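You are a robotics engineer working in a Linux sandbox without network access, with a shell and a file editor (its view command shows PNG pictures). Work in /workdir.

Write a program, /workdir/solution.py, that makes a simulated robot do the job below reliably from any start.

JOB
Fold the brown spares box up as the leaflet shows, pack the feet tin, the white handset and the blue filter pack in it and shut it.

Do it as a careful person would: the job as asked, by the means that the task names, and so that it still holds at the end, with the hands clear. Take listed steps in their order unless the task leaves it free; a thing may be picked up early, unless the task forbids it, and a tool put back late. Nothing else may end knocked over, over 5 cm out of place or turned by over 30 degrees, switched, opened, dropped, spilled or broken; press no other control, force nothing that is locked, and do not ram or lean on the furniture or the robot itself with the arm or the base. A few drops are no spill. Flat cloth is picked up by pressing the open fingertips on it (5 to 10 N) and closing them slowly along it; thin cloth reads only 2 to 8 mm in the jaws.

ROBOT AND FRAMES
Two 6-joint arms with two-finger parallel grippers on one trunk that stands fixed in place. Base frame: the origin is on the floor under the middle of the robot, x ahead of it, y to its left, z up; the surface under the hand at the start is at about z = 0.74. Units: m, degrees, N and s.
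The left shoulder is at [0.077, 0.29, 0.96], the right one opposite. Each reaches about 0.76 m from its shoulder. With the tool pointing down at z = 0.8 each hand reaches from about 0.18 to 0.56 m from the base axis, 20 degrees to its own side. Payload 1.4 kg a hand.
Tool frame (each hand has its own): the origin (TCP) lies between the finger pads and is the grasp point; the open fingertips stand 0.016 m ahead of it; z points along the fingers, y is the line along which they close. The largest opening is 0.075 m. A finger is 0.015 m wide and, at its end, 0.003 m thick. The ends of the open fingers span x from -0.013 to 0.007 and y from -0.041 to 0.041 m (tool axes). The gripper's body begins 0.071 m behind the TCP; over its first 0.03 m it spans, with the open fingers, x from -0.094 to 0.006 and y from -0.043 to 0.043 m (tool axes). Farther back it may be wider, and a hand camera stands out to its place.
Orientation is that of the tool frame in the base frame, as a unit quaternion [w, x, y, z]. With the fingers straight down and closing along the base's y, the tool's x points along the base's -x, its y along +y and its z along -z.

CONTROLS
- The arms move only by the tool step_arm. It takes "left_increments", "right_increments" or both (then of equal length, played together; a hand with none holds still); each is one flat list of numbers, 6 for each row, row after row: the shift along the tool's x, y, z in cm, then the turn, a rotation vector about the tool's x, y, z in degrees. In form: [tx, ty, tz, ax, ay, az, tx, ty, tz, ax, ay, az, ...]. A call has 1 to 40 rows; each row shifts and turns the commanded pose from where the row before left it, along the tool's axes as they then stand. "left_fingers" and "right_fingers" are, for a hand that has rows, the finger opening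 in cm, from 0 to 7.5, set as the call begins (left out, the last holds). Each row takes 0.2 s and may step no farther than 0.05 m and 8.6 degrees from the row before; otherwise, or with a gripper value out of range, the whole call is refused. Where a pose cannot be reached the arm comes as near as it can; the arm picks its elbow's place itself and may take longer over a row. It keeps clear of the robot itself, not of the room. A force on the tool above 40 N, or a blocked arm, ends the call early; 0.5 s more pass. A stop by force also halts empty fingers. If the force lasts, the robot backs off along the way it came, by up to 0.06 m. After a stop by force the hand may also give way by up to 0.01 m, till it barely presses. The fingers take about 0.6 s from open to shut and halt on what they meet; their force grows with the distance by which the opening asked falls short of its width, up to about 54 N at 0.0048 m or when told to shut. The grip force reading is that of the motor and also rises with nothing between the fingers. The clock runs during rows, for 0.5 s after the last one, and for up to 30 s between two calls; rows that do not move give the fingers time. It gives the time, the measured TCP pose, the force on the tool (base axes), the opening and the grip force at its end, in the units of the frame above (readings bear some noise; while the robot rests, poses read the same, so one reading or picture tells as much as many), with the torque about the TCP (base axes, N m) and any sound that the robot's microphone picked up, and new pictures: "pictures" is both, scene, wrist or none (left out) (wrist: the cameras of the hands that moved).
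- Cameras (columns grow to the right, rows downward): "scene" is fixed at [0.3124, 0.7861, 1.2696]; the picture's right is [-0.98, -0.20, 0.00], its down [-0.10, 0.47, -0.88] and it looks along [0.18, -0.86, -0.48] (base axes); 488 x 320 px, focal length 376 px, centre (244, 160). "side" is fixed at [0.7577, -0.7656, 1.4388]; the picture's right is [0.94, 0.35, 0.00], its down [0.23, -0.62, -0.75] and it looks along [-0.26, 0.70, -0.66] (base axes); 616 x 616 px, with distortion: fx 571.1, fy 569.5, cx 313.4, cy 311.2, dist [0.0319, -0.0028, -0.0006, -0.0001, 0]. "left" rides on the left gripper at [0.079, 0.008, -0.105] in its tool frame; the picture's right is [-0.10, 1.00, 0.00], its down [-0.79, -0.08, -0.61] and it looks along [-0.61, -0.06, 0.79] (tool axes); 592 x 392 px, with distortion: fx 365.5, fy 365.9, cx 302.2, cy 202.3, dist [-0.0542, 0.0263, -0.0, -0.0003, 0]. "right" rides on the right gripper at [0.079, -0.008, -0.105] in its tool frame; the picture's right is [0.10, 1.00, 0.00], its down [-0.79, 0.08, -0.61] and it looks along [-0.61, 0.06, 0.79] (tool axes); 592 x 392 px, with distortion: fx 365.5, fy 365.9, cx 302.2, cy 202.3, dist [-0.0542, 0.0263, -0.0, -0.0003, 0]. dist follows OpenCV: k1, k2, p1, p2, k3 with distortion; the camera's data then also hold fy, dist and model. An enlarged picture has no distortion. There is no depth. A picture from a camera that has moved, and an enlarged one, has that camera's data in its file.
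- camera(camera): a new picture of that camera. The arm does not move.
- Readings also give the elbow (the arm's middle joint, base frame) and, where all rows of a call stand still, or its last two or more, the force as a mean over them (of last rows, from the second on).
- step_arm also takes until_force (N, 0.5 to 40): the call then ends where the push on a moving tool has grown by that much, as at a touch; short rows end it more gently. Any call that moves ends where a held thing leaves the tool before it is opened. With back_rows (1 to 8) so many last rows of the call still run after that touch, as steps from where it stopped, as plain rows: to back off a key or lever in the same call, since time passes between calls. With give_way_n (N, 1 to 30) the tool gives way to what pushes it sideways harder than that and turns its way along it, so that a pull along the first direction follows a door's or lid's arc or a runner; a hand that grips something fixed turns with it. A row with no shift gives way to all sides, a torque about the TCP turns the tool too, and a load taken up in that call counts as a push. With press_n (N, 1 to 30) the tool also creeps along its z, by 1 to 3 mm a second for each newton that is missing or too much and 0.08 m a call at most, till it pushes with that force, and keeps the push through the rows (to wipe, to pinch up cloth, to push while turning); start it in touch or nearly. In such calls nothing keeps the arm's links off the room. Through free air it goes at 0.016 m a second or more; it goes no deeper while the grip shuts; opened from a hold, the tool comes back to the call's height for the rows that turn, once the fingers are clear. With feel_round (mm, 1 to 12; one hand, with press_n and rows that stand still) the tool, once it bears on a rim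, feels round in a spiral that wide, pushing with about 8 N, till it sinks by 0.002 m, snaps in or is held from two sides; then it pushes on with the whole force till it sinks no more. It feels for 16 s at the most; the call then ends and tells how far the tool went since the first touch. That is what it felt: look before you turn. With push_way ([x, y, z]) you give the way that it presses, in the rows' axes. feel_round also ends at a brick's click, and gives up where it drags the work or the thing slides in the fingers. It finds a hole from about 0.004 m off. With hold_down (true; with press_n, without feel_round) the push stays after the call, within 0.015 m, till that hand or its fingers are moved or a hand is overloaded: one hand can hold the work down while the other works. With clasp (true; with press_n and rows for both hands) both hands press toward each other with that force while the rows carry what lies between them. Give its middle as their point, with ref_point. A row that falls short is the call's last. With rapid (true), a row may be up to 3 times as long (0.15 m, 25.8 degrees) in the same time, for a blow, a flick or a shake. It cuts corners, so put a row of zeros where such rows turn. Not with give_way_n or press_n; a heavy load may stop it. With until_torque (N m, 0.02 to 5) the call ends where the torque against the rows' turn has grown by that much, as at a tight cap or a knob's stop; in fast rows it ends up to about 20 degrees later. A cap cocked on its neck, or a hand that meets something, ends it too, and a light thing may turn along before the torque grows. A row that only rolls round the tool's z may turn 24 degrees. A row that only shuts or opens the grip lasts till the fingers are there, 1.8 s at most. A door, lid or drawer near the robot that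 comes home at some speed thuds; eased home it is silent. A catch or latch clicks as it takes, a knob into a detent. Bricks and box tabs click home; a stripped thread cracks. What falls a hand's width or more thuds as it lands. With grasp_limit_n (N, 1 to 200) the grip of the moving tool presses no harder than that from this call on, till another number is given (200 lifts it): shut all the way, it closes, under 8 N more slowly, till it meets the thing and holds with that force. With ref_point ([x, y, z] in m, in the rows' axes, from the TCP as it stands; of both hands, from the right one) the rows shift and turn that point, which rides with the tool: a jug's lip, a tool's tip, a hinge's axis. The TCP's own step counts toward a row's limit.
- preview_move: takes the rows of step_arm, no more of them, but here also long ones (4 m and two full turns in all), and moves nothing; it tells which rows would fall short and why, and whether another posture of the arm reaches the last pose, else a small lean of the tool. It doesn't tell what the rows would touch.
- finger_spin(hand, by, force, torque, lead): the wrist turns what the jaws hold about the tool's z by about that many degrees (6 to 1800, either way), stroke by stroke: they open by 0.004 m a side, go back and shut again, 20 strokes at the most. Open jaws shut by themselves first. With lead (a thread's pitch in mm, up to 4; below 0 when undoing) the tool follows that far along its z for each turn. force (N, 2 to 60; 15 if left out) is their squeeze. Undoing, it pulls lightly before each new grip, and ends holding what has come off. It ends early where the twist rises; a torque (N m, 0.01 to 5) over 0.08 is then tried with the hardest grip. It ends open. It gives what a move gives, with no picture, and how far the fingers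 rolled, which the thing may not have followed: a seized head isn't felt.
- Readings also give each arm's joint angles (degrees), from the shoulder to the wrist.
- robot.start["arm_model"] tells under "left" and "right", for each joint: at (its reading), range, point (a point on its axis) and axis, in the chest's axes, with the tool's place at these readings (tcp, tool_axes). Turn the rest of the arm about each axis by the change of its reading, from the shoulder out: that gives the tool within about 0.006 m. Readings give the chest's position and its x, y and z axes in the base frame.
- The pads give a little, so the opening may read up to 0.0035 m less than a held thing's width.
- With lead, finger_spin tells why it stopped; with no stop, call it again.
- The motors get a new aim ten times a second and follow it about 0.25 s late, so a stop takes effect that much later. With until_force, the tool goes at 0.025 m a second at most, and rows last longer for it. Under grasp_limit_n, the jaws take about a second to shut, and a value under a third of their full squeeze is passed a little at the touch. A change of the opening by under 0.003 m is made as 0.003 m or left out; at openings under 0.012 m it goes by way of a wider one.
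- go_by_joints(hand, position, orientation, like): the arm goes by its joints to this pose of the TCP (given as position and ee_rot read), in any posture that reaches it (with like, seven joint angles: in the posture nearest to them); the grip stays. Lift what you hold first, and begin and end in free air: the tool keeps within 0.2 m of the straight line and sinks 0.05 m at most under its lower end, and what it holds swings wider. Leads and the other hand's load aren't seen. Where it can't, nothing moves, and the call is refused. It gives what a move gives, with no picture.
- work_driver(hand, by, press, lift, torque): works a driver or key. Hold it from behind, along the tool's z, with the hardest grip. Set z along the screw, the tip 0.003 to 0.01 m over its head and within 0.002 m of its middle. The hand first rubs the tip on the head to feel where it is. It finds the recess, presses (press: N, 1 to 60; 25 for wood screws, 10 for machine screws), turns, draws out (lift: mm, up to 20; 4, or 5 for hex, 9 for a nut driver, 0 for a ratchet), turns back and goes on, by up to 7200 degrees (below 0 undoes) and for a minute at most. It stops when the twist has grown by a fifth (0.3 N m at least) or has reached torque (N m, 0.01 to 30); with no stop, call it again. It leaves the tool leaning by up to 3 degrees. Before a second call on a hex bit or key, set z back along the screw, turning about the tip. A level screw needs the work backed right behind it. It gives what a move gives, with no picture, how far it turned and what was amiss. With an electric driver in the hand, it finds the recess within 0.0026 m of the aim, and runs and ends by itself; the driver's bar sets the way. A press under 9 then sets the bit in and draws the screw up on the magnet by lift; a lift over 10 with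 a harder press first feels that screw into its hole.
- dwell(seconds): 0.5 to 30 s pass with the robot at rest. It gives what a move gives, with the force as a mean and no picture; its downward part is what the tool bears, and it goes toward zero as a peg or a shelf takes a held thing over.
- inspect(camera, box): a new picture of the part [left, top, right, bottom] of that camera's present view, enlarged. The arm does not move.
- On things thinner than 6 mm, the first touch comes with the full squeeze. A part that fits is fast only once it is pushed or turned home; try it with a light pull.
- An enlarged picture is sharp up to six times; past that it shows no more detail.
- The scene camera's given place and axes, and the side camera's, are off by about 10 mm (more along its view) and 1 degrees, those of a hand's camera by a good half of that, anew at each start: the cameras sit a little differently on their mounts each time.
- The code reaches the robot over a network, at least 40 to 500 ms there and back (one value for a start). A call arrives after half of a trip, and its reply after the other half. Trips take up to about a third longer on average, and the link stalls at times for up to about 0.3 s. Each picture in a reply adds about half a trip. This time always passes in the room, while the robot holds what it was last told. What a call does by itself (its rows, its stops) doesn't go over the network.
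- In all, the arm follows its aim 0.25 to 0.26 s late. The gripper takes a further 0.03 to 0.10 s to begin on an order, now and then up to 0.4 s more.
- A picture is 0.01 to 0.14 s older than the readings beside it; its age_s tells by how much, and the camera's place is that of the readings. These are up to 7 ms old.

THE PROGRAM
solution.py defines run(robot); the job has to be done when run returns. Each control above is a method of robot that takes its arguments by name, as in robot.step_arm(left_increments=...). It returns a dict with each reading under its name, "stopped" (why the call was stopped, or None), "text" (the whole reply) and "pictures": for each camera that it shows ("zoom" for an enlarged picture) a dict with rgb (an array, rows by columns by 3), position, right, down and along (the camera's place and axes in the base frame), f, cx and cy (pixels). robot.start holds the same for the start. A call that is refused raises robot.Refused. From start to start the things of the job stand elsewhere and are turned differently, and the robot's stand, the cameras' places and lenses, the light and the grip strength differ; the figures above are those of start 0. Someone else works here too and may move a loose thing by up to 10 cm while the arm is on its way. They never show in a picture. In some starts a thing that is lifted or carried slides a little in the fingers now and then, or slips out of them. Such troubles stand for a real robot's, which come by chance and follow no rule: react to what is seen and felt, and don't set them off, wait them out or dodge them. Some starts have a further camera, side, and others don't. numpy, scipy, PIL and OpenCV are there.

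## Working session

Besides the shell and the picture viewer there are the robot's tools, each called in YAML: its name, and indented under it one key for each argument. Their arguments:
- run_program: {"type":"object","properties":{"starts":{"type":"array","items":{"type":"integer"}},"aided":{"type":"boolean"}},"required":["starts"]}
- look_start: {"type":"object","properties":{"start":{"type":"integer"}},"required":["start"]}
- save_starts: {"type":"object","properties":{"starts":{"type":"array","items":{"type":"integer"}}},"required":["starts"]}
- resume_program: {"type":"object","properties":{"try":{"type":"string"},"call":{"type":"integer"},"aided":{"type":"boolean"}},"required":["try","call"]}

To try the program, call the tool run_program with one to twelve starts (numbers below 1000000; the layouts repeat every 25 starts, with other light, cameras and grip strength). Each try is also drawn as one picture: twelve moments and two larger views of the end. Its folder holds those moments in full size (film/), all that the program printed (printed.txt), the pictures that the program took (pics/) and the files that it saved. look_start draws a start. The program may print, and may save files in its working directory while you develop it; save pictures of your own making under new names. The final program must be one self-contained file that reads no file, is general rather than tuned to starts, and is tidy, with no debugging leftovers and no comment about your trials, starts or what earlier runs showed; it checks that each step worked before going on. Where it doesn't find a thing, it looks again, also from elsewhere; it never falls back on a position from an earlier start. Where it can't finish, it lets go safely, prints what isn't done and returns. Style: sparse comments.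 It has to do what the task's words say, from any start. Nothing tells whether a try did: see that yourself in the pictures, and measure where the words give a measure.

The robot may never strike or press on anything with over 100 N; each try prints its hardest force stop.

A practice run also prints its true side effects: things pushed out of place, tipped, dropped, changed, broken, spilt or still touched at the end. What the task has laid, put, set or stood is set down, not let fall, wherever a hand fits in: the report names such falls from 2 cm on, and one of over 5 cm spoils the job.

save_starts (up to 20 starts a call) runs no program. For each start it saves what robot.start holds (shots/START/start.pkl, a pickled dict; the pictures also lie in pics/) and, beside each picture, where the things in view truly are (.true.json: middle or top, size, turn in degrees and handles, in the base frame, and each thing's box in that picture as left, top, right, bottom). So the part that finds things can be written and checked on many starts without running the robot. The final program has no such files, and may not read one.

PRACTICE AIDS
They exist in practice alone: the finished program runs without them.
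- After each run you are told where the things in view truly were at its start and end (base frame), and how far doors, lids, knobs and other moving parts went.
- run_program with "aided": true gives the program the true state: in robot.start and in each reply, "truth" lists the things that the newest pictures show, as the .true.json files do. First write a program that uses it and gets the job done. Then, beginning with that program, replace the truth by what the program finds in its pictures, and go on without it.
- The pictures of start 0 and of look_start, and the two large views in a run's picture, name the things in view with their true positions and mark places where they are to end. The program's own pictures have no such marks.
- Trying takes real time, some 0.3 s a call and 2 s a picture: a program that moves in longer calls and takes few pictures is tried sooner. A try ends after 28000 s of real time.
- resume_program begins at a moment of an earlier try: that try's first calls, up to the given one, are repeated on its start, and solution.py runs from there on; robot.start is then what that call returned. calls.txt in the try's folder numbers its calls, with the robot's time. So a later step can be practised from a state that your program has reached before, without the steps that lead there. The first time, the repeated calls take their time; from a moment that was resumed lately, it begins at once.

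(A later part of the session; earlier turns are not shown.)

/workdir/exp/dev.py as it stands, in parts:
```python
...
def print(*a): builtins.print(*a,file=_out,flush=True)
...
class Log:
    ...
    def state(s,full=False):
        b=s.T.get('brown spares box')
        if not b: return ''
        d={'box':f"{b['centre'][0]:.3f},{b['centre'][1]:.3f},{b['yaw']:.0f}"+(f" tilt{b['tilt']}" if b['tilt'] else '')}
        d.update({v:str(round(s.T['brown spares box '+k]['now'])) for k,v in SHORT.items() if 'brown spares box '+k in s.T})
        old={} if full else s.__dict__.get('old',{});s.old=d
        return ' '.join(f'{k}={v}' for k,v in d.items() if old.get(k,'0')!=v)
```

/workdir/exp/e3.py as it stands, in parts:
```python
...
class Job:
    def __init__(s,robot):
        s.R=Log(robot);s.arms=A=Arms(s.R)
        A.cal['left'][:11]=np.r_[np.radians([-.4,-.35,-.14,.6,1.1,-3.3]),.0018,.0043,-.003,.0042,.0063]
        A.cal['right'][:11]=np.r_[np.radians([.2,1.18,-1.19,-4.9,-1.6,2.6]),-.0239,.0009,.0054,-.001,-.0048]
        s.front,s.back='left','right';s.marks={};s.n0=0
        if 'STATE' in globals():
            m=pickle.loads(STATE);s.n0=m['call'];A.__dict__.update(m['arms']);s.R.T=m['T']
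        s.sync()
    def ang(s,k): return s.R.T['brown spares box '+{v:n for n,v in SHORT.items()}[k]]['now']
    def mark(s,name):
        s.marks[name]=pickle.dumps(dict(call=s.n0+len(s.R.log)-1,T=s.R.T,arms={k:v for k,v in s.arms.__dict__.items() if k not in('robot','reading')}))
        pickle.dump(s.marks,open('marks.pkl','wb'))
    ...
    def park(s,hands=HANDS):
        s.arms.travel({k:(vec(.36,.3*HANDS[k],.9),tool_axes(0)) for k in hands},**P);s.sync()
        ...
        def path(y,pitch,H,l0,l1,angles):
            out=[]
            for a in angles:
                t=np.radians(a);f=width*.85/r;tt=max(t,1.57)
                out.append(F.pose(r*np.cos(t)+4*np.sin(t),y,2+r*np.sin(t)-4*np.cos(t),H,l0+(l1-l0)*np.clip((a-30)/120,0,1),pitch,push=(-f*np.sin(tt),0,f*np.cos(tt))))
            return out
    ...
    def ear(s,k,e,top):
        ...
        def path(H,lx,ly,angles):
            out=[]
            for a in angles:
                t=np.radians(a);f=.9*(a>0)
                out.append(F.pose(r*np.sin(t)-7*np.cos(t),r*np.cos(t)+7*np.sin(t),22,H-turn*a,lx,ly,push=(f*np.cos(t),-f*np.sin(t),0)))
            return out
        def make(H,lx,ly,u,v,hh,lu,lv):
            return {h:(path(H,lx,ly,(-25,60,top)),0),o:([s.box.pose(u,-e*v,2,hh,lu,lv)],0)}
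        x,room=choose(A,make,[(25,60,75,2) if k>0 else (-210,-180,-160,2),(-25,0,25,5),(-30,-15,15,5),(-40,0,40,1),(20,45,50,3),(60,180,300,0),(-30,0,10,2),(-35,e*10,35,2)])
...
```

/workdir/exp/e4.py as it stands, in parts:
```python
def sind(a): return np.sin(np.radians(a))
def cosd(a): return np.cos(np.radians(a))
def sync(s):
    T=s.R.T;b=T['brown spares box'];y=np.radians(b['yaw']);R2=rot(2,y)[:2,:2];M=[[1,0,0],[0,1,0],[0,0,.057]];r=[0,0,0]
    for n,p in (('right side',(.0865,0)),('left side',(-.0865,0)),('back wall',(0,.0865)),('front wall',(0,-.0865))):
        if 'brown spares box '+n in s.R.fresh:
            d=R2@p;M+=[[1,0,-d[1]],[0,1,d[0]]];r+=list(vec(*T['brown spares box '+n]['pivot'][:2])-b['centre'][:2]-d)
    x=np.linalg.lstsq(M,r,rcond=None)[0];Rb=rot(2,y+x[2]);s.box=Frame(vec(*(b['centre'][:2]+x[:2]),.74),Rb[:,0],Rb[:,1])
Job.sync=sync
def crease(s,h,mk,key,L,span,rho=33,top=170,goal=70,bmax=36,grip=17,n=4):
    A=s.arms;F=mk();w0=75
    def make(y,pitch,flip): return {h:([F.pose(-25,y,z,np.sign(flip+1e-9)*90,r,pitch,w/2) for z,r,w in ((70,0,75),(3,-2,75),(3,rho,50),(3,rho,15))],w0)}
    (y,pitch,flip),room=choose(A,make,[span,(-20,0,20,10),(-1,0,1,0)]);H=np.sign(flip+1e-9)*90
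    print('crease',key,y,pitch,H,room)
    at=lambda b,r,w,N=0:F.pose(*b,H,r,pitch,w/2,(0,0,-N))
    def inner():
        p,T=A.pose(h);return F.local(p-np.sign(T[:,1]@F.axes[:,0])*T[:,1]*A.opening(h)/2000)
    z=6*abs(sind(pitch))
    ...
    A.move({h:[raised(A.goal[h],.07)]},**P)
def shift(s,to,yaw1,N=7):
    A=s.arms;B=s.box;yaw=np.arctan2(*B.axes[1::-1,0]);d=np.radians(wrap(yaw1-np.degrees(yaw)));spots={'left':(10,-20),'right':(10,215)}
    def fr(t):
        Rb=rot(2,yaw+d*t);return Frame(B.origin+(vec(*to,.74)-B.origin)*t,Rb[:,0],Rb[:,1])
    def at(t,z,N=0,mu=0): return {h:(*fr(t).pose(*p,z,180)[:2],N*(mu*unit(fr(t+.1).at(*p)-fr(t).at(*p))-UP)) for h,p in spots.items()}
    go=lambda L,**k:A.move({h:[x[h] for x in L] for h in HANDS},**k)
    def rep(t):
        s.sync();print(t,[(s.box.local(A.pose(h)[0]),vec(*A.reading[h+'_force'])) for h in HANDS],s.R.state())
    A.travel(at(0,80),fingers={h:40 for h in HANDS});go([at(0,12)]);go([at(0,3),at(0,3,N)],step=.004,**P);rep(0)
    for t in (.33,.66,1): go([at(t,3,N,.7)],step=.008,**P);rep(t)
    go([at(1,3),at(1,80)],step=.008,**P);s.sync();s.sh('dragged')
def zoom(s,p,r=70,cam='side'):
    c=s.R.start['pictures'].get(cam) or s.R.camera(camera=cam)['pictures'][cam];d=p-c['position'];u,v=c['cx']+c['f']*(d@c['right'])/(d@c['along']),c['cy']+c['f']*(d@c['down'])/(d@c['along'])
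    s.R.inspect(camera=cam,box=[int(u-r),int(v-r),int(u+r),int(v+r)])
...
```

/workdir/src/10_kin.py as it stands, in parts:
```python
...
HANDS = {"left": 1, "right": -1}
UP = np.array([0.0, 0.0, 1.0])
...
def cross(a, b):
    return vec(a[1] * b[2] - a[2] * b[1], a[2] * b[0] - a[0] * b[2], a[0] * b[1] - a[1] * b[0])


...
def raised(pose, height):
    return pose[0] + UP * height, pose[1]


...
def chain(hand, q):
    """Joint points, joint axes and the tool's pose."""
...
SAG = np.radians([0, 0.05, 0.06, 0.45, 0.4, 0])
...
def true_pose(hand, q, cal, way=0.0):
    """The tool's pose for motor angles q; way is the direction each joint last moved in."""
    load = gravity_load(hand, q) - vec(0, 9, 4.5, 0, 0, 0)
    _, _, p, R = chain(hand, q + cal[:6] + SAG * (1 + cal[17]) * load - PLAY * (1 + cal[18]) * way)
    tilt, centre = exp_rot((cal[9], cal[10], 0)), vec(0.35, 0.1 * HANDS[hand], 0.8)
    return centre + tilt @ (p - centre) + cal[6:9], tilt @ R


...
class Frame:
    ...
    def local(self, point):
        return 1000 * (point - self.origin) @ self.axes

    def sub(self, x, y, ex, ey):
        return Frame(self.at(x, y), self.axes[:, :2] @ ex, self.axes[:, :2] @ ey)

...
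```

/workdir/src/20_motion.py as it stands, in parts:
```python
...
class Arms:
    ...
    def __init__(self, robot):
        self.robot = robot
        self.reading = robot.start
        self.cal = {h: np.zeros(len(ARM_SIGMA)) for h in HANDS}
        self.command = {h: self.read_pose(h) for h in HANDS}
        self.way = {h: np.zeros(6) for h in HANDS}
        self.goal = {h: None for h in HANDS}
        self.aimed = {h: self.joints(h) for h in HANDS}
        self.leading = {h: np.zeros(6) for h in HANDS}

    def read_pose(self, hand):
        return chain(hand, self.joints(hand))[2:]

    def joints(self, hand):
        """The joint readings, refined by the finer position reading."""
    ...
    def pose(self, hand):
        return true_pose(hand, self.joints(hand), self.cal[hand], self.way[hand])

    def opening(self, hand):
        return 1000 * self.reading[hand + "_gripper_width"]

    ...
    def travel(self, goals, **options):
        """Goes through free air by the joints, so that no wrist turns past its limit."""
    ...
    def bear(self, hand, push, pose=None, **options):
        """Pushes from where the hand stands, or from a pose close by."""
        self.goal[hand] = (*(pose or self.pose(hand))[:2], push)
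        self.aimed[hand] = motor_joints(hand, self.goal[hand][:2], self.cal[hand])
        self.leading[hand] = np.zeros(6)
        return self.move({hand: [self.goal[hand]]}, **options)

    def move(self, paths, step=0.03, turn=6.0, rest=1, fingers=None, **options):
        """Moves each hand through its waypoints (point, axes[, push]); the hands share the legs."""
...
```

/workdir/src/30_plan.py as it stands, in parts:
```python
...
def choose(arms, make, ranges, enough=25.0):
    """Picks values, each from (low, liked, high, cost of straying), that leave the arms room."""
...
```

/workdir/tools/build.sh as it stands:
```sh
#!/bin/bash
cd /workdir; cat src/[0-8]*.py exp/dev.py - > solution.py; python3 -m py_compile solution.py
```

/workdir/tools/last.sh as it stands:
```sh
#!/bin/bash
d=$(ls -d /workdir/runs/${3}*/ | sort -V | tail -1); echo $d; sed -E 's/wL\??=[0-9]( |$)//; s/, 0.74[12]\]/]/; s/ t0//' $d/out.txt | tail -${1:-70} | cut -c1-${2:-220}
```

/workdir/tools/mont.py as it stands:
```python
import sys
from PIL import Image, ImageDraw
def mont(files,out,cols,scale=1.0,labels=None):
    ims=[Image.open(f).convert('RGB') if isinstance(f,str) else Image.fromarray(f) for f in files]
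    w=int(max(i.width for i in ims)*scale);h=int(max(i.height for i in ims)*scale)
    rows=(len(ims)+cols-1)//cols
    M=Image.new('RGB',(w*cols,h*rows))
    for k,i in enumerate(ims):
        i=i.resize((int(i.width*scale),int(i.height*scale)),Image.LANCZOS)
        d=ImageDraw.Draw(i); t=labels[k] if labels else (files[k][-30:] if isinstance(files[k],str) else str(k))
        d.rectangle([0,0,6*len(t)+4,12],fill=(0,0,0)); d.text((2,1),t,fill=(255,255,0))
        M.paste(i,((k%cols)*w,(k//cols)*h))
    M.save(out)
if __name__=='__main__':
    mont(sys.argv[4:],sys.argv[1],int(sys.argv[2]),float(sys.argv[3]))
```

```bash
cd /workdir && python3 - <<'EOF'
s=open('src/20_motion.py').read()
s=s.replace('''        return true_pose(hand, self.joints(hand), self.cal[hand], self.way[hand])
''','''        q = self.joints(hand)
        if self.goal[hand]:
            points, axes, p, _ = chain(hand, q)
            q = q - SAG * (np.cross(axes, p - points) @ self.goal[hand][2])
        return true_pose(hand, q, self.cal[hand], self.way[hand])
''')
s=s.replace('''                self.command = {h: self.read_pose(h) for h in HANDS}
                return False''','''                self.command = {h: self.read_pose(h) for h in HANDS}
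                self.goal = {h: None for h in HANDS}
                return False''')
open('src/20_motion.py','w').write(s)
s=open('exp/e4.py').read()
a=s.index("def crease");b=s.index("def shift")
s=s[:a]+'''def crease(s,h,mk,key,L,span,rho=33,top=170,goal=70,bmax=48,grip=17,n=5,press=0,geo=None):
    A=s.arms;F=mk();w0=75
    def make(y,pitch,flip): return {h:([F.pose(-bb,y,z,np.sign(flip+1e-9)*90,r,pitch,w/2) for bb,z,r,w in ((22,70,0,75),(22,3,-2,75),(22,3,rho,55),(45,3,rho,15))],w0)}
    (y,pitch,flip),room=choose(A,make,[span,(-20,0,20,10),(-1,0,1,0)]);H=np.sign(flip+1e-9)*90
    print('crease',key,np.r_[y,pitch,H,room])
    at=lambda b,r,w,N=0:F.pose(*b,H,r,pitch,w/2,(0,0,-N))
    def inner():
        p,T=A.pose(h);return F.local(p-np.sign(T[:,1]@F.axes[:,0])*T[:,1]*A.opening(h)/2000)
    def sh(t): print(len(s.R.log)-1,t,inner(),'w%.0f'%A.opening(h),np.round(np.array(A.reading[h+'_force'])@F.axes),s.R.state())
    z=6*abs(sind(pitch))
    for k in range(n):
        a0=s.ang(key) if not geo else geo()
        if a0>goal: break
        xe=max(L*cosd(a0),0)+1.5*sind(a0);back=min(67-xe,bmax if a0>10 else 20)
        if k==0: A.travel({h:at((-back,y,70),-2,w0)},fingers={h:w0})
        A.move({h:[at((-back,y,14),-2,w0)]})
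        A.move({h:[at((-back,y,z+1),-2,w0)]},step=.004)
        A.bear(h,-20*UP);b=inner();b[2]=z+3
        A.bear(h,-20*UP,at(b,-2,xe-b[0]),rest=2,fingers={h:xe-b[0]-8},grasp_limit_n=grip,**P);b[:2]=inner()[:2];sh('shut')
        B=A.opening(h)-xe;W=lambda r:B*cosd(r)+np.sqrt(max(L*L-(L*sind(a0)+B*sind(r))**2,0))+1.5*sind(a0)
        r1=rho if a0>10 else 30
        for rr in ([(-2,r1)] if a0<25 else [(-2,r1*.5),(r1*.5,r1)]):
            ok=A.move({h:[at(b,r,W(r)-3,25) for r in np.linspace(*rr,6 if a0<25 else 3)[1:]]},turn=8,fingers={h:W(rr[1])-6},**P);sh('roll')
        wf=max(B*sind(top)/sind(top-r1)+4,12)
        while ok and a0>=25 and A.opening(h)>wf+3:
            w=max(A.opening(h)-9,wf);before=A.opening(h)
            ok=A.move({h:[at(b,r1,w,25)]},fingers={h:w},**P);sh('close')
            if A.opening(h)>before-3: ok=False
        if ok and press and B>42:
            A.move({h:[at(b,r1,A.opening(h)+4,25)]},fingers={h:A.opening(h)+4},grasp_limit_n=200)
            for r1 in (25,17,10):
                A.move({h:[at(b,r1,A.opening(h),press)]},**P);sh('flat')
        w=A.opening(h)
        for t in ((.35,.7,1) if w<40 else (.5,1)):
            A.move({h:[at(b,r1*(1-t),w+(w0-w)*t,20 if t<1 else 8)]},fingers={h:w+(w0-w)*t},turn=8,rest=0)
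        A.move({h:[at(b,0,w0),at(b+(0,0,12),0,w0)]},**P);sh('free');s.sync();F=mk()
        if ok and press and B>42: break
    A.move({h:[raised(A.goal[h],.07)]},**P)
'''+s[b:]
open('exp/e4.py','w').write(s)
s=open('exp/e3.py').read()
s=s.replace("return {h:(path(H,lx,ly,(-25,60,top)),0),o","return {h:([F.pose(-14-45*np.sin(lean),r,82,H+10*turn,lx,ly)]+path(H,lx,ly,(-25,60,top)),0),o")
open('exp/e3.py','w').write(s)
EOF
cat > exp/b2.py <<'EOF'
def body(J):
    shift(J,(.37,.05),-186);J.park();J.mark('dragged')
    for k,n in ((1,'wR'),(-1,'wL')):
        crease(J,'right',lambda:J.box.sub(k*82.1,225,(k,0),(0,1)),n,36.6,(-30,0,30,3),top=175,goal=85,bmax=42)
    crease(J,'right',lambda:J.box.sub(0,294.6,(0,1),(-1,0)),'fl',36.8,(-15,0,15,3),top=175,goal=90,bmax=42)
    J.park();J.mark('wings')
    for k,n in ((1,'sR'),(-1,'sL')):
        crease(J,'left',lambda:J.box.sub(k*86.5,0,(k,0),(0,1)),n,45,(-50,0,50,3),top=150,goal=80,press=30)
    J.park();J.mark('sides')
    for e in (-1,1):
        for k in (1,-1): J.ear(k,e,150)
    J.park();J.mark('ears');zoom(J,J.box.at(0,60),130);print(J.R.state(1))
    crease(J,'left',lambda:J.box.sub(0,-136,(0,-1),(-1,0)),'iw',47,(-10,0,10,3),top=160,goal=70,bmax=34,geo=lambda:J.ang('iw')+J.ang('wt'))
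    J.park();J.mark('prewall');zoom(J,J.box.at(0,-60),90);print(J.R.state(1))
EOF
cat exp/e3.py exp/e4.py exp/b2.py | tools/build.sh
```

```text
(no output)
```

run_program:
  starts: [0]
  aided: true

```text
start 0: the program ran to its end; ended at 0 s after 0 calls; force stops 0; side effects: none; picture: runs/029_start0/film.png
truly, at the start (base frame, m): brown spares box middle [0.451, -0.047, 0.742], turned -158.0 degrees; feet tin middle [0.399, 0.304, 0.752], turned -49.0 degrees; brown spares box inside top [0.451, -0.048, 0.744], turned -158.0 degrees; white handset middle [0.643, 0.059, 0.748], turned 117.0 degrees; blue filter pack middle [0.663, -0.431, 0.75], turned -158.0 degrees; brown spares box right back ear middle [0.39, -0.188, 0.742], turned to -0.0 degrees (shut 90.0, open 0.0); brown spares box inner wall middle [0.391, 0.102, 0.742], turned to -0.0 degrees (shut 90.0, open 0.0); brown spares box right side middle [0.349, -0.088, 0.742], turned to 0.1 degrees (shut 90.0, open 0.0); brown spares box wall top middle [0.4, 0.079, 0.742], turned to -0.0 degrees (shut 90.0, open 0.0); brown spares box right front ear middle [0.308, 0.016, 0.742], turned to 0.0 degrees (shut 90.0, open 0.0); brown spares box front wall middle [0.41, 0.055, 0.742], turned to -0.0 degrees (shut 90.0, open 0.0); brown spares box right lid wing middle [0.44, -0.285, 0.742], turned to 0.0 degrees (shut 90.0, open 0.0); brown spares box back wall middle [0.492, -0.148, 0.742], turned to 0.0 degrees (shut 90.0, open 0.0); brown spares box left front ear middle [0.51, 0.098, 0.743], turned to -0.0 degrees (shut 90.0, open 0.0); brown spares box lid middle [0.531, -0.245, 0.742], turned to -0.0 degrees (shut 90.0, open 0.0); brown spares box left back ear middle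 [0.592, -0.107, 0.743], turned to -0.0 degrees (shut 90.0, open 0.0)
truly, at the end (base frame, m): brown spares box middle [0.451, -0.047, 0.742], turned -158.0 degrees; feet tin middle [0.399, 0.304, 0.752], turned -49.0 degrees; brown spares box inside top [0.451, -0.048, 0.744], turned -158.0 degrees; white handset middle [0.643, 0.059, 0.748], turned 117.0 degrees; blue filter pack middle [0.663, -0.431, 0.75], turned -158.0 degrees; brown spares box right back ear middle [0.39, -0.188, 0.742], turned to -0.0 degrees (shut 90.0, open 0.0); brown spares box inner wall middle [0.391, 0.102, 0.742], turned to -0.0 degrees (shut 90.0, open 0.0); brown spares box right side middle [0.349, -0.088, 0.742], turned to 0.1 degrees (shut 90.0, open 0.0); brown spares box wall top middle [0.4, 0.079, 0.742], turned to -0.0 degrees (shut 90.0, open 0.0); brown spares box right front ear middle [0.308, 0.016, 0.742], turned to 0.0 degrees (shut 90.0, open 0.0); brown spares box front wall middle [0.41, 0.055, 0.742], turned to -0.0 degrees (shut 90.0, open 0.0); brown spares box right lid wing middle [0.44, -0.285, 0.742], turned to 0.0 degrees (shut 90.0, open 0.0); brown spares box back wall middle [0.492, -0.148, 0.742], turned to 0.0 degrees (shut 90.0, open 0.0); brown spares box left front ear middle [0.51, 0.098, 0.743], turned to -0.0 degrees (shut 90.0, open 0.0); brown spares box lid middle [0.531, -0.245, 0.742], turned to -0.0 degrees (shut 90.0, open 0.0); brown spares box left back ear middle [0.592, -0.107, 0.743], turned to -0.0 degrees (shut 90.0, open 0.0)
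truly, parts that move: brown spares box right back ear turns from 90 (shut) to 0 (open) degrees: -0 at the start, -0 to -0 on the way, -0 at the end; brown spares box inner wall turns from 90 (shut) to 0 (open) degrees: -0 at the start, -0 to -0 on the way, -0 at the end; brown spares box right side turns from 90 (shut) to 0 (open) degrees: 0.1 at the start, 0.1 to 0.1 on the way, 0.1 at the end; brown spares box wall top turns from 90 (shut) to 0 (open) degrees: -0 at the start, -0 to -0 on the way, -0 at the end; brown spares box right front ear turns from 90 (shut) to 0 (open) degrees: 0 at the start, 0 to 0 on the way, 0 at the end; brown spares box front wall turns from 90 (shut) to 0 (open) degrees: -0 at the start, -0 to -0 on the way, -0 at the end; brown spares box right lid wing turns from 90 (shut) to 0 (open) degrees: 0 at the start, 0 to 0 on the way, 0 at the end; brown spares box back wall turns from 90 (shut) to 0 (open) degrees: 0 at the start, 0 to 0 on the way, 0 at the end
```

```bash
cd /workdir && tools/last.sh 170 170 | sed 's/array//g; s/  */ /g; s/\. / /g; s/\.\]/]/g; s/\[ /[/g'
```

```text
/workdir/runs/029_start0/
rn=8, **options)
 ~~~~~~~~~^^^^^^^^^^^^^^^^^^^^^^^^^^^^^^^^^^^^^
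 File "solution.py", line 310, in move
 commands[h].append(self.lead(h, between(last[h], to[h], t), push))
 ~~~~~~~~~^^^^^^^^^^^^^^^^^^^^^^^^^^^^^^^^^^^^^
 File "solution.py", line 269, in lead
 raise Failed(f"a pose of the {hand} hand is out of reach {pose[0]} {np.degrees(q)}")
<run_path>.Failed: a pose of the right hand is out of reach [0.5 -0.2 0.9] [9.3 69.3 20.9 94 1.6 -10.4]
```

```bash
cd /workdir && for g in egl osmesa; do MUJOCO_GL=$g timeout 60 python3 -c "
import mujoco
m=mujoco.MjModel.from_xml_string('<mujoco><worldbody><light pos=\"0 0 2\"/><geom size=\".1\"/></worldbody></mujoco>');d=mujoco.MjData(m);mujoco.mj_forward(m,d)
r=mujoco.Renderer(m,100,100);r.update_scene(d);print('$g',r.render().mean())" 2>&1 | tail -1; done; which gcc g++ cc; python3 -c "import numba" 2>&1 | tail -1; nproc; free -g | head -2
```

```text
AttributeError: 'NoneType' object has no attribute 'eglQueryString'
AttributeError: 'NoneType' object has no attribute 'glGetError'
ModuleNotFoundError: No module named 'numba'
2
               total        used        free      shared  buff/cache   available
Mem:               3           0           3           0           0           3which: no gcc in (/usr/local/sbin:/usr/local/bin:/usr/sbin:/usr/bin:/sbin:/bin)
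which: no g++ in (/usr/local/sbin:/usr/local/bin:/usr/sbin:/usr/bin:/sbin:/bin)
which: no cc in (/usr/local/sbin:/usr/local/bin:/usr/sbin:/usr/bin:/sbin:/bin)
```

```bash
cd /workdir && cat > tools/sim.py <<'EOF'
"""My own rough stand-in for the robot and the box, for cheap dry runs."""
import mujoco,numpy as np,cv2
from scipy.spatial import ConvexHull
from scipy.spatial.transform import Rotation
K={};exec(open('/workdir/src/10_kin.py').read(),K)
chain,solve_joints,TIP,LINKS,FLANGE=K['chain'],K['solve_joints'],K['TIP'],K['LINKS'],K['FLANGE']
HANDS={'left':1,'right':-1}
f=lambda v:' '.join('%.6g'%x for x in np.ravel(v))
rect=lambda a,b,c,d:[(a,c),(b,c),(b,d),(a,d)]
def panels():
    P=[('base',None,(0,0),None,0,[rect(-86.5,86.5,-79,86.5),rect(-86.5,86.5,-86.5,-84),rect(-29.3,29.3,-84,-79),rect(66,86.5,-84,-79),rect(-86.5,-66,-84,-79)])]
    for k,n in((1,'right'),(-1,'left')):
        m=lambda L:[[(k*x,y) for x,y in L]]
        P+=[(n+' side','base',(k*86.5,0),(0,-k,0),.169,m(rect(86.5,131.6,-83.2,83.2))),
            (n+' front ear',n+' side',(k*110,-83.2),(-1,0,0),.04,m([(89.9,-83.2),(129.7,-83.2),(129.7,-124),(119.6,-143.5),(89.9,-143.5)])),
            (n+' back ear',n+' side',(k*110,83.2),(1,0,0),.04,m([(89.9,83.2),(129.7,83.2),(129.7,115.7),(119.7,134.8),(89.9,134.8)])),
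            (n+' lid wing','lid',(k*82.1,213),(0,-k,0),.15,m([(82.1,137.8),(96.3,143),(107,157),(118.7,178),(118.7,273.7),(82.1,287.8)]))]
    P+=[('front wall','base',(0,-86.5),(-1,0,0),.173,[rect(-88,88,-131.6,-86.5)]),('wall top','front wall',(0,-131.6),(-1,0,0),.168,[rect(-84,84,-138.3,-131.6)]),
        ('inner wall','wall top',(0,-138.3),(-1,0,0),.167,[[(-83.5,-138.3),(83.5,-138.3),(80.8,-181.7),(-80.8,-181.7)],rect(31.5,63.5,-184.6,-181.7),rect(-63.5,-31.5,-184.6,-181.7)]),
        ('back wall','base',(0,86.5),(1,0,0),.173,[rect(-86.5,86.5,86.5,131.7)]),('lid','back wall',(0,131.7),(1,0,0),.165,[rect(-82.1,82.1,131.7,294.6)]),
        ('lid flap','lid',(0,294.6),(1,0,0),.153,[[(-76.8,294.6),(76.8,294.6),(65.4,331.4),(-65.4,331.4)]])]
    return P
class Refused(Exception): pass
class Sim:
    Refused=Refused
    def __init__(s,box=(.451,-.047,-158),items=None,seed=0,mu=(.5,.5,1.0),err=0,edge=.27):
        s.rng=rng=np.random.default_rng(seed);s.P=P=panels();assets=[];s.pad={}
        def mesh(V): assets.append(f'<mesh name="m{len(assets)}" vertex="{f(V)}"/>');return f'type="mesh" mesh="m{len(assets)-1}"'
        def body(p,o):
            n,_,h,ax,_,polys=p;h=np.array(h)/1000
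            x=f'<body name="{n}" pos="{f(np.r_[h-o,0])}"><joint name="{n}" axis="{f(ax)}" range="-2 3.13" armature="{2e-4*p[4]}" damping="{.012*p[4]}" frictionloss="{.06*p[4]}" solreffriction=".004 1"/>' if ax else f'<body name="base" pos="{box[0]} {box[1]} .7415" euler="0 0 {np.radians(box[2])}"><freejoint/>'
            for q in polys:
                q=np.array(q)/1000-h;lo,hi=q.min(0),q.max(0)
                g=f'type="box" pos="{f(np.r_[(lo+hi)/2,0])}" size="{f(np.r_[(hi-lo)/2,.0015])}"' if len({*np.round(q[:,0],5)})==2 and len({*np.round(q[:,1],5)})==2 else mesh([[*v,z] for v in q for z in(-.0015,.0015)])
                x+=f'<geom {g} density="200" friction="{mu[0]}" rgba=".75 .58 .38 1"/>'
            return x+''.join(body(c,h) for c in P if c[1]==n)+'</body>'
        X=body(P[0],np.zeros(2));act=eq=''
        s.items=items or {'feet tin':(.399,.304,0),'white handset':(.643,.059,117),'blue filter pack':(.663,-.431,-158)}
        s.size={'feet tin':(.055,.055,.024),'white handset':(.038,.115,.017),'blue filter pack':(.045,.07,.02)}
        for (n,(x,y,a)),c in zip(s.items.items(),('.5 .5 .5','1 1 1','.1 .2 .7')):
            z=np.array(s.size[n])/2;X+=f'<body name="{n}" pos="{x} {y} {.74+z[2]}" euler="0 0 {np.radians(a)}"><freejoint/><geom type="{"cylinder" if "tin" in n else "box"}" size="{f(z[1:] if "tin" in n else z)}" mass=".05" friction=".5" rgba="{c} 1"/></body>'
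        for h,sg in HANDS.items():
            pos=K['arm_base'](h)
            for j in range(6):
                X+=f'<body name="{h}{j}" pos="{f(pos)}" gravcomp="1"><joint name="{h}{j}" axis="{f(np.eye(3)[K["JOINT_AXES"][j]])}" armature="{.032 if j<3 else .004}" damping="{(6,6,5,1.2,.6,.6)[j]}" frictionloss="{(.46,2,1.24,.42,.18,.19)[j]*(1+.12*err*rng.normal())}" solreffriction=".004 1" solimpfriction=".999 .9999 .001"/><inertial pos="{f(LINKS[j]/2)}" mass="{(.3,1.2,.85,.4,.4,.6)[j]}" diaginertia=".002 .002 .002"/>'
                pos=LINKS[j];act+=f'<position joint="{h}{j}" kp="{(75,75,75,20,11,11)[j]}"/>'
            X+=f'<body name="{h}tool" pos="{f(pos)}" xyaxes="{f(FLANGE.T[:2])}" gravcomp="1" childclass="hand"><geom type="box" pos="-.045 0 -.09" size=".05 .043 .014"/><geom type="box" pos="-.045 0 -.15" size=".029 .029 .05"/><geom type="box" pos=".087 0 -.133" size=".014 .014 .014"/>'
            for k in(1,-1):
                X+=f'<body name="{h}f{k}" gravcomp="1"><joint name="{h}f{k}" type="slide" axis="0 {k} 0" range="0 .0375" armature=".3" damping="30"/>'
                S=[(0,-6,2),(27,-33,6.5),(70,-92,23)]
                for a,b in zip(S,S[1:]): X+=f'<geom {mesh(np.array([(x,k*y,-z) for z,x0,t in(a,b) for x,y in((6,0),(6,t),(x0,0),(x0,min(t,5)))])/1000)}/>'
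                X+='</body>';act+=f'<position joint="{h}f{k}" kp="22500" forcerange="-54 54"/>'
            X+='</body>'*7;eq+=f'<joint joint1="{h}f1" joint2="{h}f-1" solref=".004 1" solimp=".99 .999 .001"/>'
        s.m=m=mujoco.MjModel.from_xml_string(f'''<mujoco><compiler angle="radian"/><option timestep=".002" integrator="implicitfast" cone="elliptic" impratio="10"><flag multiccd="enable"/></option>
        <default><geom solref=".004 1" solimp=".99 .999 .0005"/><default class="hand"><geom contype="2" conaffinity="1" mass=".01" friction="{mu[2]}" rgba=".25 .25 .25 1"/></default></default><asset>{"".join(assets)}</asset>
        <worldbody><geom type="plane" pos="0 0 .74" size="1 1 1" friction="{mu[1]}"/>{X}</worldbody><equality>{eq}</equality><actuator>{act}</actuator></mujoco>''')
        s.d=d=mujoco.MjData(m);J=lambda n:m.joint(n)
        s.qa={h:np.array([J(f'{h}{j}').qposadr[0] for j in range(6)]) for h in HANDS};s.fa={h:[J(f'{h}f{k}').qposadr[0] for k in(1,-1)] for h in HANDS};s.ci={'left':0,'right':8}
        s.hq=np.array([J(p[0]).qposadr[0] for p in P[1:]]);s.hj=np.array([J(p[0]).id for p in P[1:]]);s.My=.8*np.array([p[4] for p in P[1:]]);s.peak=np.full(14,.21)
        s.z=np.array([0,0,np.pi/2,0,0,0]);s.cmd={};s.w={h:.075 for h in HANDS};s.wn=dict(s.w);s.aim={};s.queue={h:[] for h in HANDS}
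        s.off={h:err*np.radians(rng.normal(size=6)*[.1,.1,.1,.2,.2,.5]) for h in HANDS}
        for h,sg in HANDS.items():
            s.cmd[h]=(np.array([.33,.15*sg,.951]),np.diag([-1.,1,-1]));q=s.ik(h);d.qpos[s.qa[h]]=q-s.z;d.qpos[s.fa[h]]=.0375;s.aim[h]=q;d.ctrl[s.ci[h]:s.ci[h]+6]=q-s.z
        s.shots=[];s.calls=0;s.watch=None;s.run(.2);s.start=s.read(None)
    def ik(s,h,pose=None): p,R=pose or s.cmd[h];return solve_joints(h,p+R@TIP,R)+s.off[h]
    def force(s,h):
        q=s.d.qpos[s.qa[h]]+s.z;P,A,p,R=chain(h,q);return -np.linalg.solve(np.c_[np.cross(A,p-P),A],s.d.actuator_force[s.ci[h]:s.ci[h]+6])
    def run(s,T):
        m,d=s.m,s.d
        for i in range(round(T/.02)):
            for h in HANDS:
                c=s.ci[h]
                if s.queue[h]: s.aim[h]=s.queue[h].pop(0)
                d.ctrl[c:c+6]=s.aim[h]-s.z;s.wn[h]+=np.clip(s.w[h]-s.wn[h],-.0025,.0025);d.ctrl[c+6:c+8]=s.wn[h]/2
            q=d.qpos[s.hq];s.peak=np.maximum(s.peak,abs(q));span=.21+.44*(s.peak-.21)
            m.qpos_spring[s.hq]=np.clip(m.qpos_spring[s.hq],q-span,q+span);m.jnt_stiffness[s.hj]=s.My/span
            mujoco.mj_step(m,d,10)
        if s.watch: s.watch(s)
    def poses(s,h,rows):
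        p,R=s.cmd[h];out=[]
        for r in np.reshape(rows,(-1,6)):
            if np.linalg.norm(r[:3])>5 or np.linalg.norm(r[3:])>8.6: raise Refused('row too long')
            p,R=p+R@r[:3]/100,R@K['exp_rot'](np.radians(r[3:]));out.append((p,R))
        return out
    def preview_move(s,**k):
        for h in HANDS:
            for pose in s.poses(h,k.get(h+'_increments',[])):
                q=s.ik(h,pose)
                if (q<K['JOINT_LOW']-.02).any() or (q>K['JOINT_HIGH']+.02).any(): return {'text':f'{h} hand would fall short {np.degrees(q)}','stopped':None}
        return {'text':'every row is in reach','stopped':None}
    def step_arm(s,pictures=None,grasp_limit_n=None,**k):
        W={h:s.poses(h,k[h+'_increments']) for h in HANDS if h+'_increments' in k};stop=None
        for h in W:
            q=s.ik(h);s.queue[h]=[q]*8
            for pose in W[h]: q1=s.ik(h,pose);s.queue[h]+=list(np.linspace(q,q1,11)[1:]);q=q1
            s.cmd[h]=pose;s.m.dof_frictionloss[s.m.joint(h+'1').dofadr[0]]=75*K['friction_band'](h,q)[1]
            if h+'_fingers' in k:
                if not 0<=k[h+'_fingers']<=7.5: raise Refused('fingers')
                s.w[h]=k[h+'_fingers']/100 or -.005;s.wn[h]=np.clip(s.wn[h],s.d.qpos[s.fa[h]].sum()-.005,1)
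            if grasp_limit_n: s.m.actuator_forcerange[s.ci[h]+6:s.ci[h]+8,0]=-min(54,grasp_limit_n)
        for i in range(2*len(W[h])+5):
            s.run(.1)
            if any(np.linalg.norm(s.force(h)[:3])>40 for h in W):
                stop='force limit'
                for h in HANDS:
                    q=s.d.qpos[s.qa[h]]+s.z;s.queue[h]=[q];_,_,p,R=chain(h,q-s.off[h]);s.cmd[h]=(p-R@TIP,R)
                s.run(.5);break
        r=s.read(stop);s.run(.1);return r
    def dwell(s,seconds): s.run(seconds);return s.read(None)
    def inspect(s,**k): s.snap();return {'pictures':{},'truth':s.truth()}
    camera=inspect
    def truth(s):
        T=[]
        for n,b in[('brown spares box','base')]+[(n,n) for n in s.items]:
            B=s.d.body(b);R=B.xmat.reshape(3,3);T.append(dict(name=n,centre=B.xpos.round(3).tolist(),yaw=round(np.degrees(np.arctan2(R[1,0],R[0,0]))),tilt=round(np.degrees(np.arccos(min(R[2,2],1)))),size=s.size.get(n)))
        return T+[dict(name='brown spares box '+p[0],now=np.degrees(s.d.qpos[a]),pivot=s.d.body(p[0]).xpos.round(3).tolist()) for p,a in zip(s.P[1:],s.hq)]
    def read(s,stop):
        r={'t':s.d.time,'stopped':stop,'text':'','truth':s.truth(),'pictures':{'side':dict(position=np.zeros(3),cx=0,cy=0,f=1,right=np.ones(3),down=np.ones(3),along=np.ones(3))}}
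        for h,sg in HANDS.items():
            q=s.d.qpos[s.qa[h]]+s.z-s.off[h];_,_,p,R=chain(h,q);a=np.degrees(q);F=s.force(h)
            r.update({h+'_position':(p-R@TIP).round(4).tolist(),h+'_force':F[:3].round(1).tolist(),h+'_ft_torque':F[3:].tolist(),h+'_gripper_width':s.d.qpos[s.fa[h]].sum(),h+'_finger_force':max(-s.d.actuator_force[s.ci[h]+6],0),
                      h+'_joint angles':np.round([-sg*a[0],a[1],0,a[2],a[3],90+sg*a[4],-sg*a[5]],1).tolist()})
        return r
    def contacts(s,least=.3):
        out={};F=np.zeros(6)
        for i,c in enumerate(s.d.contact):
            mujoco.mj_contactForce(s.m,s.d,i,F);n=tuple(s.m.body(s.m.geom_bodyid[g]).name for g in c.geom);out[n]=out.get(n,0)+F[0]
        return {'|'.join(n):round(float(v),1) for n,v in out.items() if v>least and n[0]!='world'}
    def snap(s,eye=(.5,-.35,.4),at=(0,0,.02),fl=800,size=(400,300)):
        m,d=s.m,s.d;B=d.body('base');Rb=B.xmat.reshape(3,3);at=B.xpos+Rb@at;eye=at+Rb@eye;z=K['unit'](at-eye);x=K['unit'](np.cross(z,(0,0,1)));C=np.array([x,np.cross(z,x),z])
        im=np.full((size[1],size[0],3),215,np.uint8);zb=np.full(im.shape[:2],9.);U=np.stack([*np.meshgrid((np.arange(size[0])-size[0]/2)/fl,(np.arange(size[1])-size[1]/2)/fl),np.ones(zb.shape)],-1)
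        for g in range(1,m.ngeom):
            if m.geom_type[g]==7: a=m.mesh_vertadr[m.geom_dataid[g]];V=m.mesh_vert[a:a+m.mesh_vertnum[m.geom_dataid[g]]]
            elif m.geom_type[g]==6: V=(np.array(list(np.ndindex(2,2,2)))*2-1)*m.geom_size[g]
            else: V=np.array([(np.cos(t),np.sin(t),k) for t in np.arange(16)*np.pi/8 for k in(1,-1)])*m.geom_size[g][[0,0,1]]
            V=(d.geom_xpos[g]+V@d.geom_xmat[g].reshape(3,3).T-eye)@C.T
            if V[:,2].min()<.03: continue
            H=ConvexHull(V)
            for t,e in zip(H.simplices,H.equations):
                if e[3]<=0: continue
                k=cv2.fillConvexPoly(np.zeros(zb.shape,np.uint8),np.round(16*(V[t,:2]/V[t,2:]*fl+np.array(size)/2)).astype(np.int32),1,shift=4).nonzero()
                Z=np.clip(-e[3]/(U[k]@e[:3]+1e-12),V[t,2].min(),V[t,2].max());ok=Z<zb[k];k=(k[0][ok],k[1][ok]);zb[k]=Z[ok];im[k]=255*m.geom_rgba[g,:3]*(.65+.35*(e[:3]@C)@(.3,.5,.8))
        s.shots.append(im);return im
EOF
cat > tools/dry.py <<'EOF'
import sys,os,time,runpy
sys.path.insert(0,'/workdir/tools')
from sim import *
from mont import mont
os.makedirs('/tmp/dry',exist_ok=True);os.chdir('/tmp/dry')
S=eval('Sim(%s)'%(sys.argv[1] if len(sys.argv)>1 else ''));t=time.time()
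runpy.run_path('/workdir/solution.py',dict(SIM=S))['run'](S)
if S.shots: mont(S.shots[-12:],'/workdir/view/m.png',min(4,len(S.shots)))
os.system("cat /tmp/dry/out.txt | /workdir/tools/tidy.sh");print('sim',round(S.d.time),'s in',round(time.time()-t))
EOF
cat > tools/tidy.sh <<'EOF'
#!/bin/bash
sed -E 's/array//g; s/np.float64//g; s/ +/ /g; s/\. / /g; s/\. ?\]/]/g; s/\[ /[/g; s/ \]/]/g' | cut -c1-${1:-200}
EOF
cat > tools/last.sh <<'EOF'
#!/bin/bash
d=$(ls -d /workdir/runs/${3}*/ | sort -V | tail -1); echo $d; tail -${1:-70} $d/out.txt | /workdir/tools/tidy.sh $2
EOF
chmod +x tools/*.sh
sed -i "s/^        s.front,s.back='left','right'/        if 'SIM' in globals(): A.cal={h:np.r_[np.zeros(17),-1,-1] for h in HANDS};SAG[:]=0;PLAY[:]=1e-5;DROOP[:]=0\n&/" exp/e3.py
sed -i "s/spots={'left':(10,-20),'right':(10,215)}/spots={'left':(u,-20),'right':(u,215)}/; s/def shift(s,to,yaw1,N=7)/def shift(s,to,yaw1,N=7,u=50)/" exp/e4.py
cat exp/e3.py exp/e4.py exp/b2.py | tools/build.sh; timeout 550 python3 tools/dry.py | grep -v -E "close|shut"
```

```text
STOP force limit
STOP force limit
0 [(([49 , -21.8, 3]), ([-20.2, 19.1, 8.1])), (([50.6, 212.9, 3]), ([-16.6, -0.5, 10.5]))] box=0.451,-0.047,-158
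STOP force limit
0.33 [(([49 , -21.9, 3]), ([-0.1, 0.1, -0])), (([50.7, 212.8, 3]), ([-0.2, -0 , 0]))] 
STOP force limit
0.66 [(([49.1, -21.9, 3]), ([-0.1, 0.1, 0])), (([50.7, 212.8, 3]), ([-0.2, -0 , 0]))] 
STOP force limit
1 [(([49.7, -23.9, 3.2]), ([-0.8, 0.7, 0])), (([54.4, 210.3, 3.1]), ([-1.2, 0 , 0.1]))] box=0.450,-0.046,-158
STOP force limit
14 dragged 
STOP force limit
crease wR [6.8 20 -90 -48.4]
STOP force limit
28 roll [-7.9 6.8 5.8] w45 [-1 -0 0] box=0.450,-0.045,-158 wR=0
STOP force limit
STOP force limit
34 free [-17.1 6.2 18.5] w75 [-2 -1 -6] 
STOP force limit
44 roll [-8.3 6.8 5.8] w44 [-1 0 0] box=0.451,-0.043,-158 wR=0
STOP force limit
STOP force limit
50 free [-17.6 6.2 18.7] w75 [-2 -1 -6] box=0.452,-0.043,-158
STOP force limit
60 roll [-7.5 6 5.7] w43 [-1 -0 0] box=0.453,-0.041,-158 wR=0
STOP force limit
STOP force limit
66 free [-16.4 5.5 18.5] w75 [-2 -1 -6] box=0.454,-0.042,-157
STOP force limit
76 roll [-8.2 6.4 5.8] w44 [-1 -0 0] box=0.455,-0.039,-157 wR=0
STOP force limit
82 free [-13.1 5.5 16.3] w75 [1 -1 -7] box=0.456,-0.039,-157
STOP force limit
92 roll [-7.2 6.9 5.8] w45 [-1 0 0] box=0.457,-0.038,-157 wR=0
STOP force limit
98 free [-12.4 5.8 16.3] w75 [1 -1 -7] box=0.458,-0.038,-156
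crease wL [-14 13.2 -90 -80.5]
 ~~~~~~~~~^^^^^^^^^^^^^^^^^^^^^^^^^^^^^^^^^^^^^
 File "/workdir/solution.py", line 310, in move
 commands[h].append(self.lead(h, between(last[h], to[h], t), push))
 ~~~~~~~~~^^^^^^^^^^^^^^^^^^^^^^^^^^^^^^^^^^^^^
 File "/workdir/solution.py", line 269, in lead
 raise Failed(f"a pose of the {hand} hand is out of reach {pose[0]} {np.degrees(q)}")
<run_path>.Failed: a pose of the right hand is out of reach [0.6 -0.2 0.8] [18.1 76.3 17.7 85.6 -15.9 -95.9]

sim 66 s in 7
```

```bash
cd /workdir && python3 - <<'EOF'
s=open('tools/sim.py').read()
s=s.replace("return -np.linalg.solve(np.c_[np.cross(A,p-P),A],s.d.actuator_force[s.ci[h]:s.ci[h]+6])","a=s.m.joint(h+'0').dofadr[0];return np.linalg.solve(np.c_[np.cross(A,p-P),A],s.d.qfrc_constraint[a:a+6])")
open('tools/sim.py','w').write(s)
EOF
timeout 550 python3 tools/dry.py | grep -v -E "close|shut"
```

```text
0 [(([51.2, -19.6, 3]), ([1.5, -0.3, 12.4])), (([50 , 216.3, 3]), ([1.3, 0.9, 12.4]))] box=0.451,-0.047,-158
STOP force limit
0.33 [(([51.6, -26.2, 3.3]), ([-0.1, 0.1, 0])), (([57.6, 207.5, 3.3]), ([-0.4, 0 , 0]))] box=0.445,-0.039,-159
0.66 [(([57.9, -68.8, 3.5]), ([13.7, -13.3, 5.8])), (([96.5, 165.5, 3.3]), ([16.3, 0.3, 4.7]))] box=0.418,-0.014,-168
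1 [(([62.5, -85.8, 3.7]), ([12.1, -11.5, 6])), (([107.8, 152 , 3.1]), ([14 , 0.6, 4.8]))] box=0.392,0.002,-176
14 dragged 
crease wR [0 0 90 33.2]
28 roll [-10 1.8 3.9] w44 [16 -1 28] box=0.392,0.003,-176 wR=10
34 free [-13.5 1.2 14.2] w75 [2 3 -8] box=0.393,0.003,-176
44 roll [-17 2.3 4] w47 [18 -1 29] box=0.394,0.004,-175 wR=10
50 free [-28.7 2.2 14.2] w75 [2 2 -7] box=0.395,0.004,-174
60 roll [-17.2 3 4] w46 [18 -1 29] box=0.397,0.005,-174 wR=10
66 free [-26.3 2.9 14] w75 [2 -0 -7] 
76 roll [-18.9 4.3 4] w47 [19 1 29] box=0.399,0.006,-172 wR=12
82 free [-26.8 3 14.2] w75 [2 0 -7] 
STOP force limit
92 roll [-18 3.3 3.6] w47 [-3 0 0] box=0.402,0.007,-171
98 free [-27.3 2 13.6] w75 [2 -1 -7] box=0.403,0.008,-171
crease wL [0 0 90 45.2]
112 roll [-11.3 1.7 3.9] w43 [14 -0 22] box=0.401,0.009,-171 wL=11
118 free [-13.4 1.1 13.7] w75 [-1 1 -6] 
128 roll [-20.6 2.5 4.1] w46 [15 -1 19] box=0.397,0.009,-173 wL=15
134 free [-27.2 1.6 13.7] w75 [-1 1 -6] box=0.396,0.009,-173
144 roll [-19.7 2.7 4] w44 [16 -1 17] box=0.392,0.010,-174
150 free [-28.3 2.5 13.8] w75 [-1 1 -6] box=0.391,0.009,-175
160 roll [-19.3 3 4] w44 [15 1 17] box=0.387,0.010,-176
166 free [-28.2 2.5 13.9] w75 [-1 -1 -6] box=0.386,0.010,-177 wL=16
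176 roll [-19.4 3 4.1] w44 [16 0 16] box=0.383,0.010,-178 wL=21
182 free [-28 2.9 14] w75 [-1 -1 -6] box=0.382,0.011,-178
crease fl [0 0 90 49.3]
196 roll [-8.4 1.6 3.9] w40 [8 -13 29] box=0.383,0.014,-178 fl=10
202 free [-9.8 1.5 14.3] w75 [-0 -2 -6] 
212 roll [-18.3 2 4] w46 [11 -13 28] box=0.383,0.020,-178 fl=14
218 free [-21.4 1.1 13.7] w75 [1 -2 -6] box=0.383,0.021,-178
STOP force limit
228 roll [-16.5 2 3.8] w45 [-1 0 0] box=0.383,0.029,-178 fl=14
234 free [-25 1.5 14.4] w75 [-1 -2 -6] 
244 roll [-14.9 2 4] w43 [12 -13 28] box=0.383,0.033,-178 fl=51
250 free [-17.9 1.5 13.8] w75 [1 -2 -6] box=0.383,0.034,-178 fl=22
260 roll [-12.3 2.4 4] w40 [12 -13 28] box=0.383,0.039,-178 fl=51
268 free [-19 1.5 13.8] w75 [1 -2 -6] box=0.383,0.040,-178 fl=22
crease sR [-13.5 5.2 90 24.9]
284 roll [-11.4 -12 4.2] w52 [17 -9 28] box=0.386,0.039,-178 sR=9
290 free [-14.2 -12.2 14.7] w75 [1 -2 -7] box=0.388,0.039,-178
STOP force limit
300 roll [-8.4 -12.6 3.5] w51 [-0 0 0] box=0.392,0.039,-178
306 free [-16.5 -14 14.9] w75 [0 -2 -7] box=0.394,0.039,-179
STOP force limit
316 roll [-8 -12.6 3.5] w51 [0 0 1] box=0.397,0.038,-179 sR=9
322 free [-16.2 -13.3 14.7] w75 [1 -2 -7] box=0.399,0.038,-179
332 roll [-8.3 -12.3 4.3] w50 [20 -10 28] box=0.402,0.037,-179
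338 free [-14.7 -11.4 14.4] w75 [1 -1 -7] box=0.405,0.037,-179
348 roll [-8.9 -12.6 4.3] w50 [20 -10 28] box=0.407,0.036,-179 sR=9
354 free [-15.3 -11.9 14.5] w75 [1 -1 -7] box=0.410,0.036,-179
crease sL [-45.9 6.4 90 25.1]
STOP force limit
STOP force limit
368 roll [-10.9 -44.9 4.5] w49 [14 8 22] box=0.405,0.034,-179
STOP force limit
374 free [-14.6 -44.7 13.9] w75 [-2 -0 -6] box=0.404,0.034,-179
STOP force limit
384 roll [-9.4 -46.3 4.5] w48 [14 8 22] box=0.399,0.033,-178
390 free [-13.2 -46.5 13.7] w75 [-2 -0 -6] box=0.398,0.033,-178
STOP force limit
400 roll [-8.8 -45.9 4.5] w48 [14 8 21] box=0.392,0.031,-177
406 free [-13.2 -45.9 13.5] w75 [-2 -0 -6] box=0.391,0.030,-177
STOP force limit
416 roll [-14.7 -44.2 4.6] w53 [-2 -0 0] box=0.387,0.029,-176 sL=11
422 free [-17.7 -42.4 13.5] w75 [-2 0 -6] box=0.387,0.029,-177
432 roll [-12.4 -45.8 4.5] w50 [12 9 22] box=0.383,0.028,-176 sL=14
438 free [-15.8 -46.5 13.5] w75 [-2 0 -6] box=0.382,0.027,-176
ear [55.7 -11.3 -25.4 13 50 179.7 -15.8 -14] 25.85661405572641
454 60 [36.9 25 23.8] w-2 [-11.6 1.9 3.3] 
456 150 [22.5 -34 21.9] w-2 [11.8 -4.8 -2.5] 
458 free 
ear [-180 0 -15 0 45 180 0 -10] 30.3633689868143
472 60 [35.4 25.6 20.4] w-2 [-15.7 -2.9 -2.4] 
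474 150 [21.3 -34.6 24.9] w-2 [16.3 8.3 2.1] 
476 free 
ear [56.3 -4 -25.6 1.5 48.2 202.8 6.5 27.9] 30.273329857801052
490 60 [31.3 21.5 24.3] w-2 [-11.8 2.7 3.1] 
492 150 [18.6 -29.6 21.3] w-2 [12 -5.3 -2.4] 
494 free 
ear [-179.4 -9.3 -22.2 15.7 47.7 68.5 -8.3 9.5] 28.64590288795744
508 60 [31.5 20 21.2] w-2 [-16 -2.3 -2.7] 
510 150 [18.9 -29.9 26.3] w-2 [16 7.3 2.5] 
512 free 
box=0.382,0.027,-176 sR=9 sL=14 wR=12 wL=21 fl=22
crease iw [0 0 90 35.3]
529 roll [-10.6 1.8 3.8] w53 [15 -14 28] box=0.383,0.026,-176 sL=15 wt=4 iw=4
535 free [-11.8 2.3 13.7] w75 [1 -2 -6] box=0.383,0.025,-176 sL=14 iw=3
545 roll [-7.6 2.1 3.9] w50 [15 -14 28] box=0.383,0.024,-176 wt=22 iw=17
551 free [-8.9 3 13.6] w75 [1 -2 -6] box=0.383,0.023,-176 wt=6 iw=3
561 roll [-8.1 2.1 3.9] w50 [16 -14 28] box=0.384,0.022,-176 sL=15 wt=23 iw=17
567 free [-9.2 3.1 13.5] w75 [1 -2 -6] box=0.384,0.021,-176 sL=14 wt=6 iw=3
577 roll [-7.2 1.7 3.8] w50 [16 -14 28] box=0.384,0.020,-176 sL=15 wt=22 iw=16
583 free [-8.4 3.2 13.4] w75 [1 -2 -6] box=0.385,0.019,-176 sL=14 wt=6 iw=3
593 roll [-6.9 1.8 3.9] w50 [16 -14 28] box=0.385,0.018,-176 sL=15 wt=21 iw=16
599 free [-8 3.4 13.4] w75 [1 -2 -6] sL=14 wt=6 iw=3
box=0.385,0.018,-176 sR=9 sL=14 wt=6 iw=3 wR=12 wL=21 fl=22
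sim 444 s in 40
```

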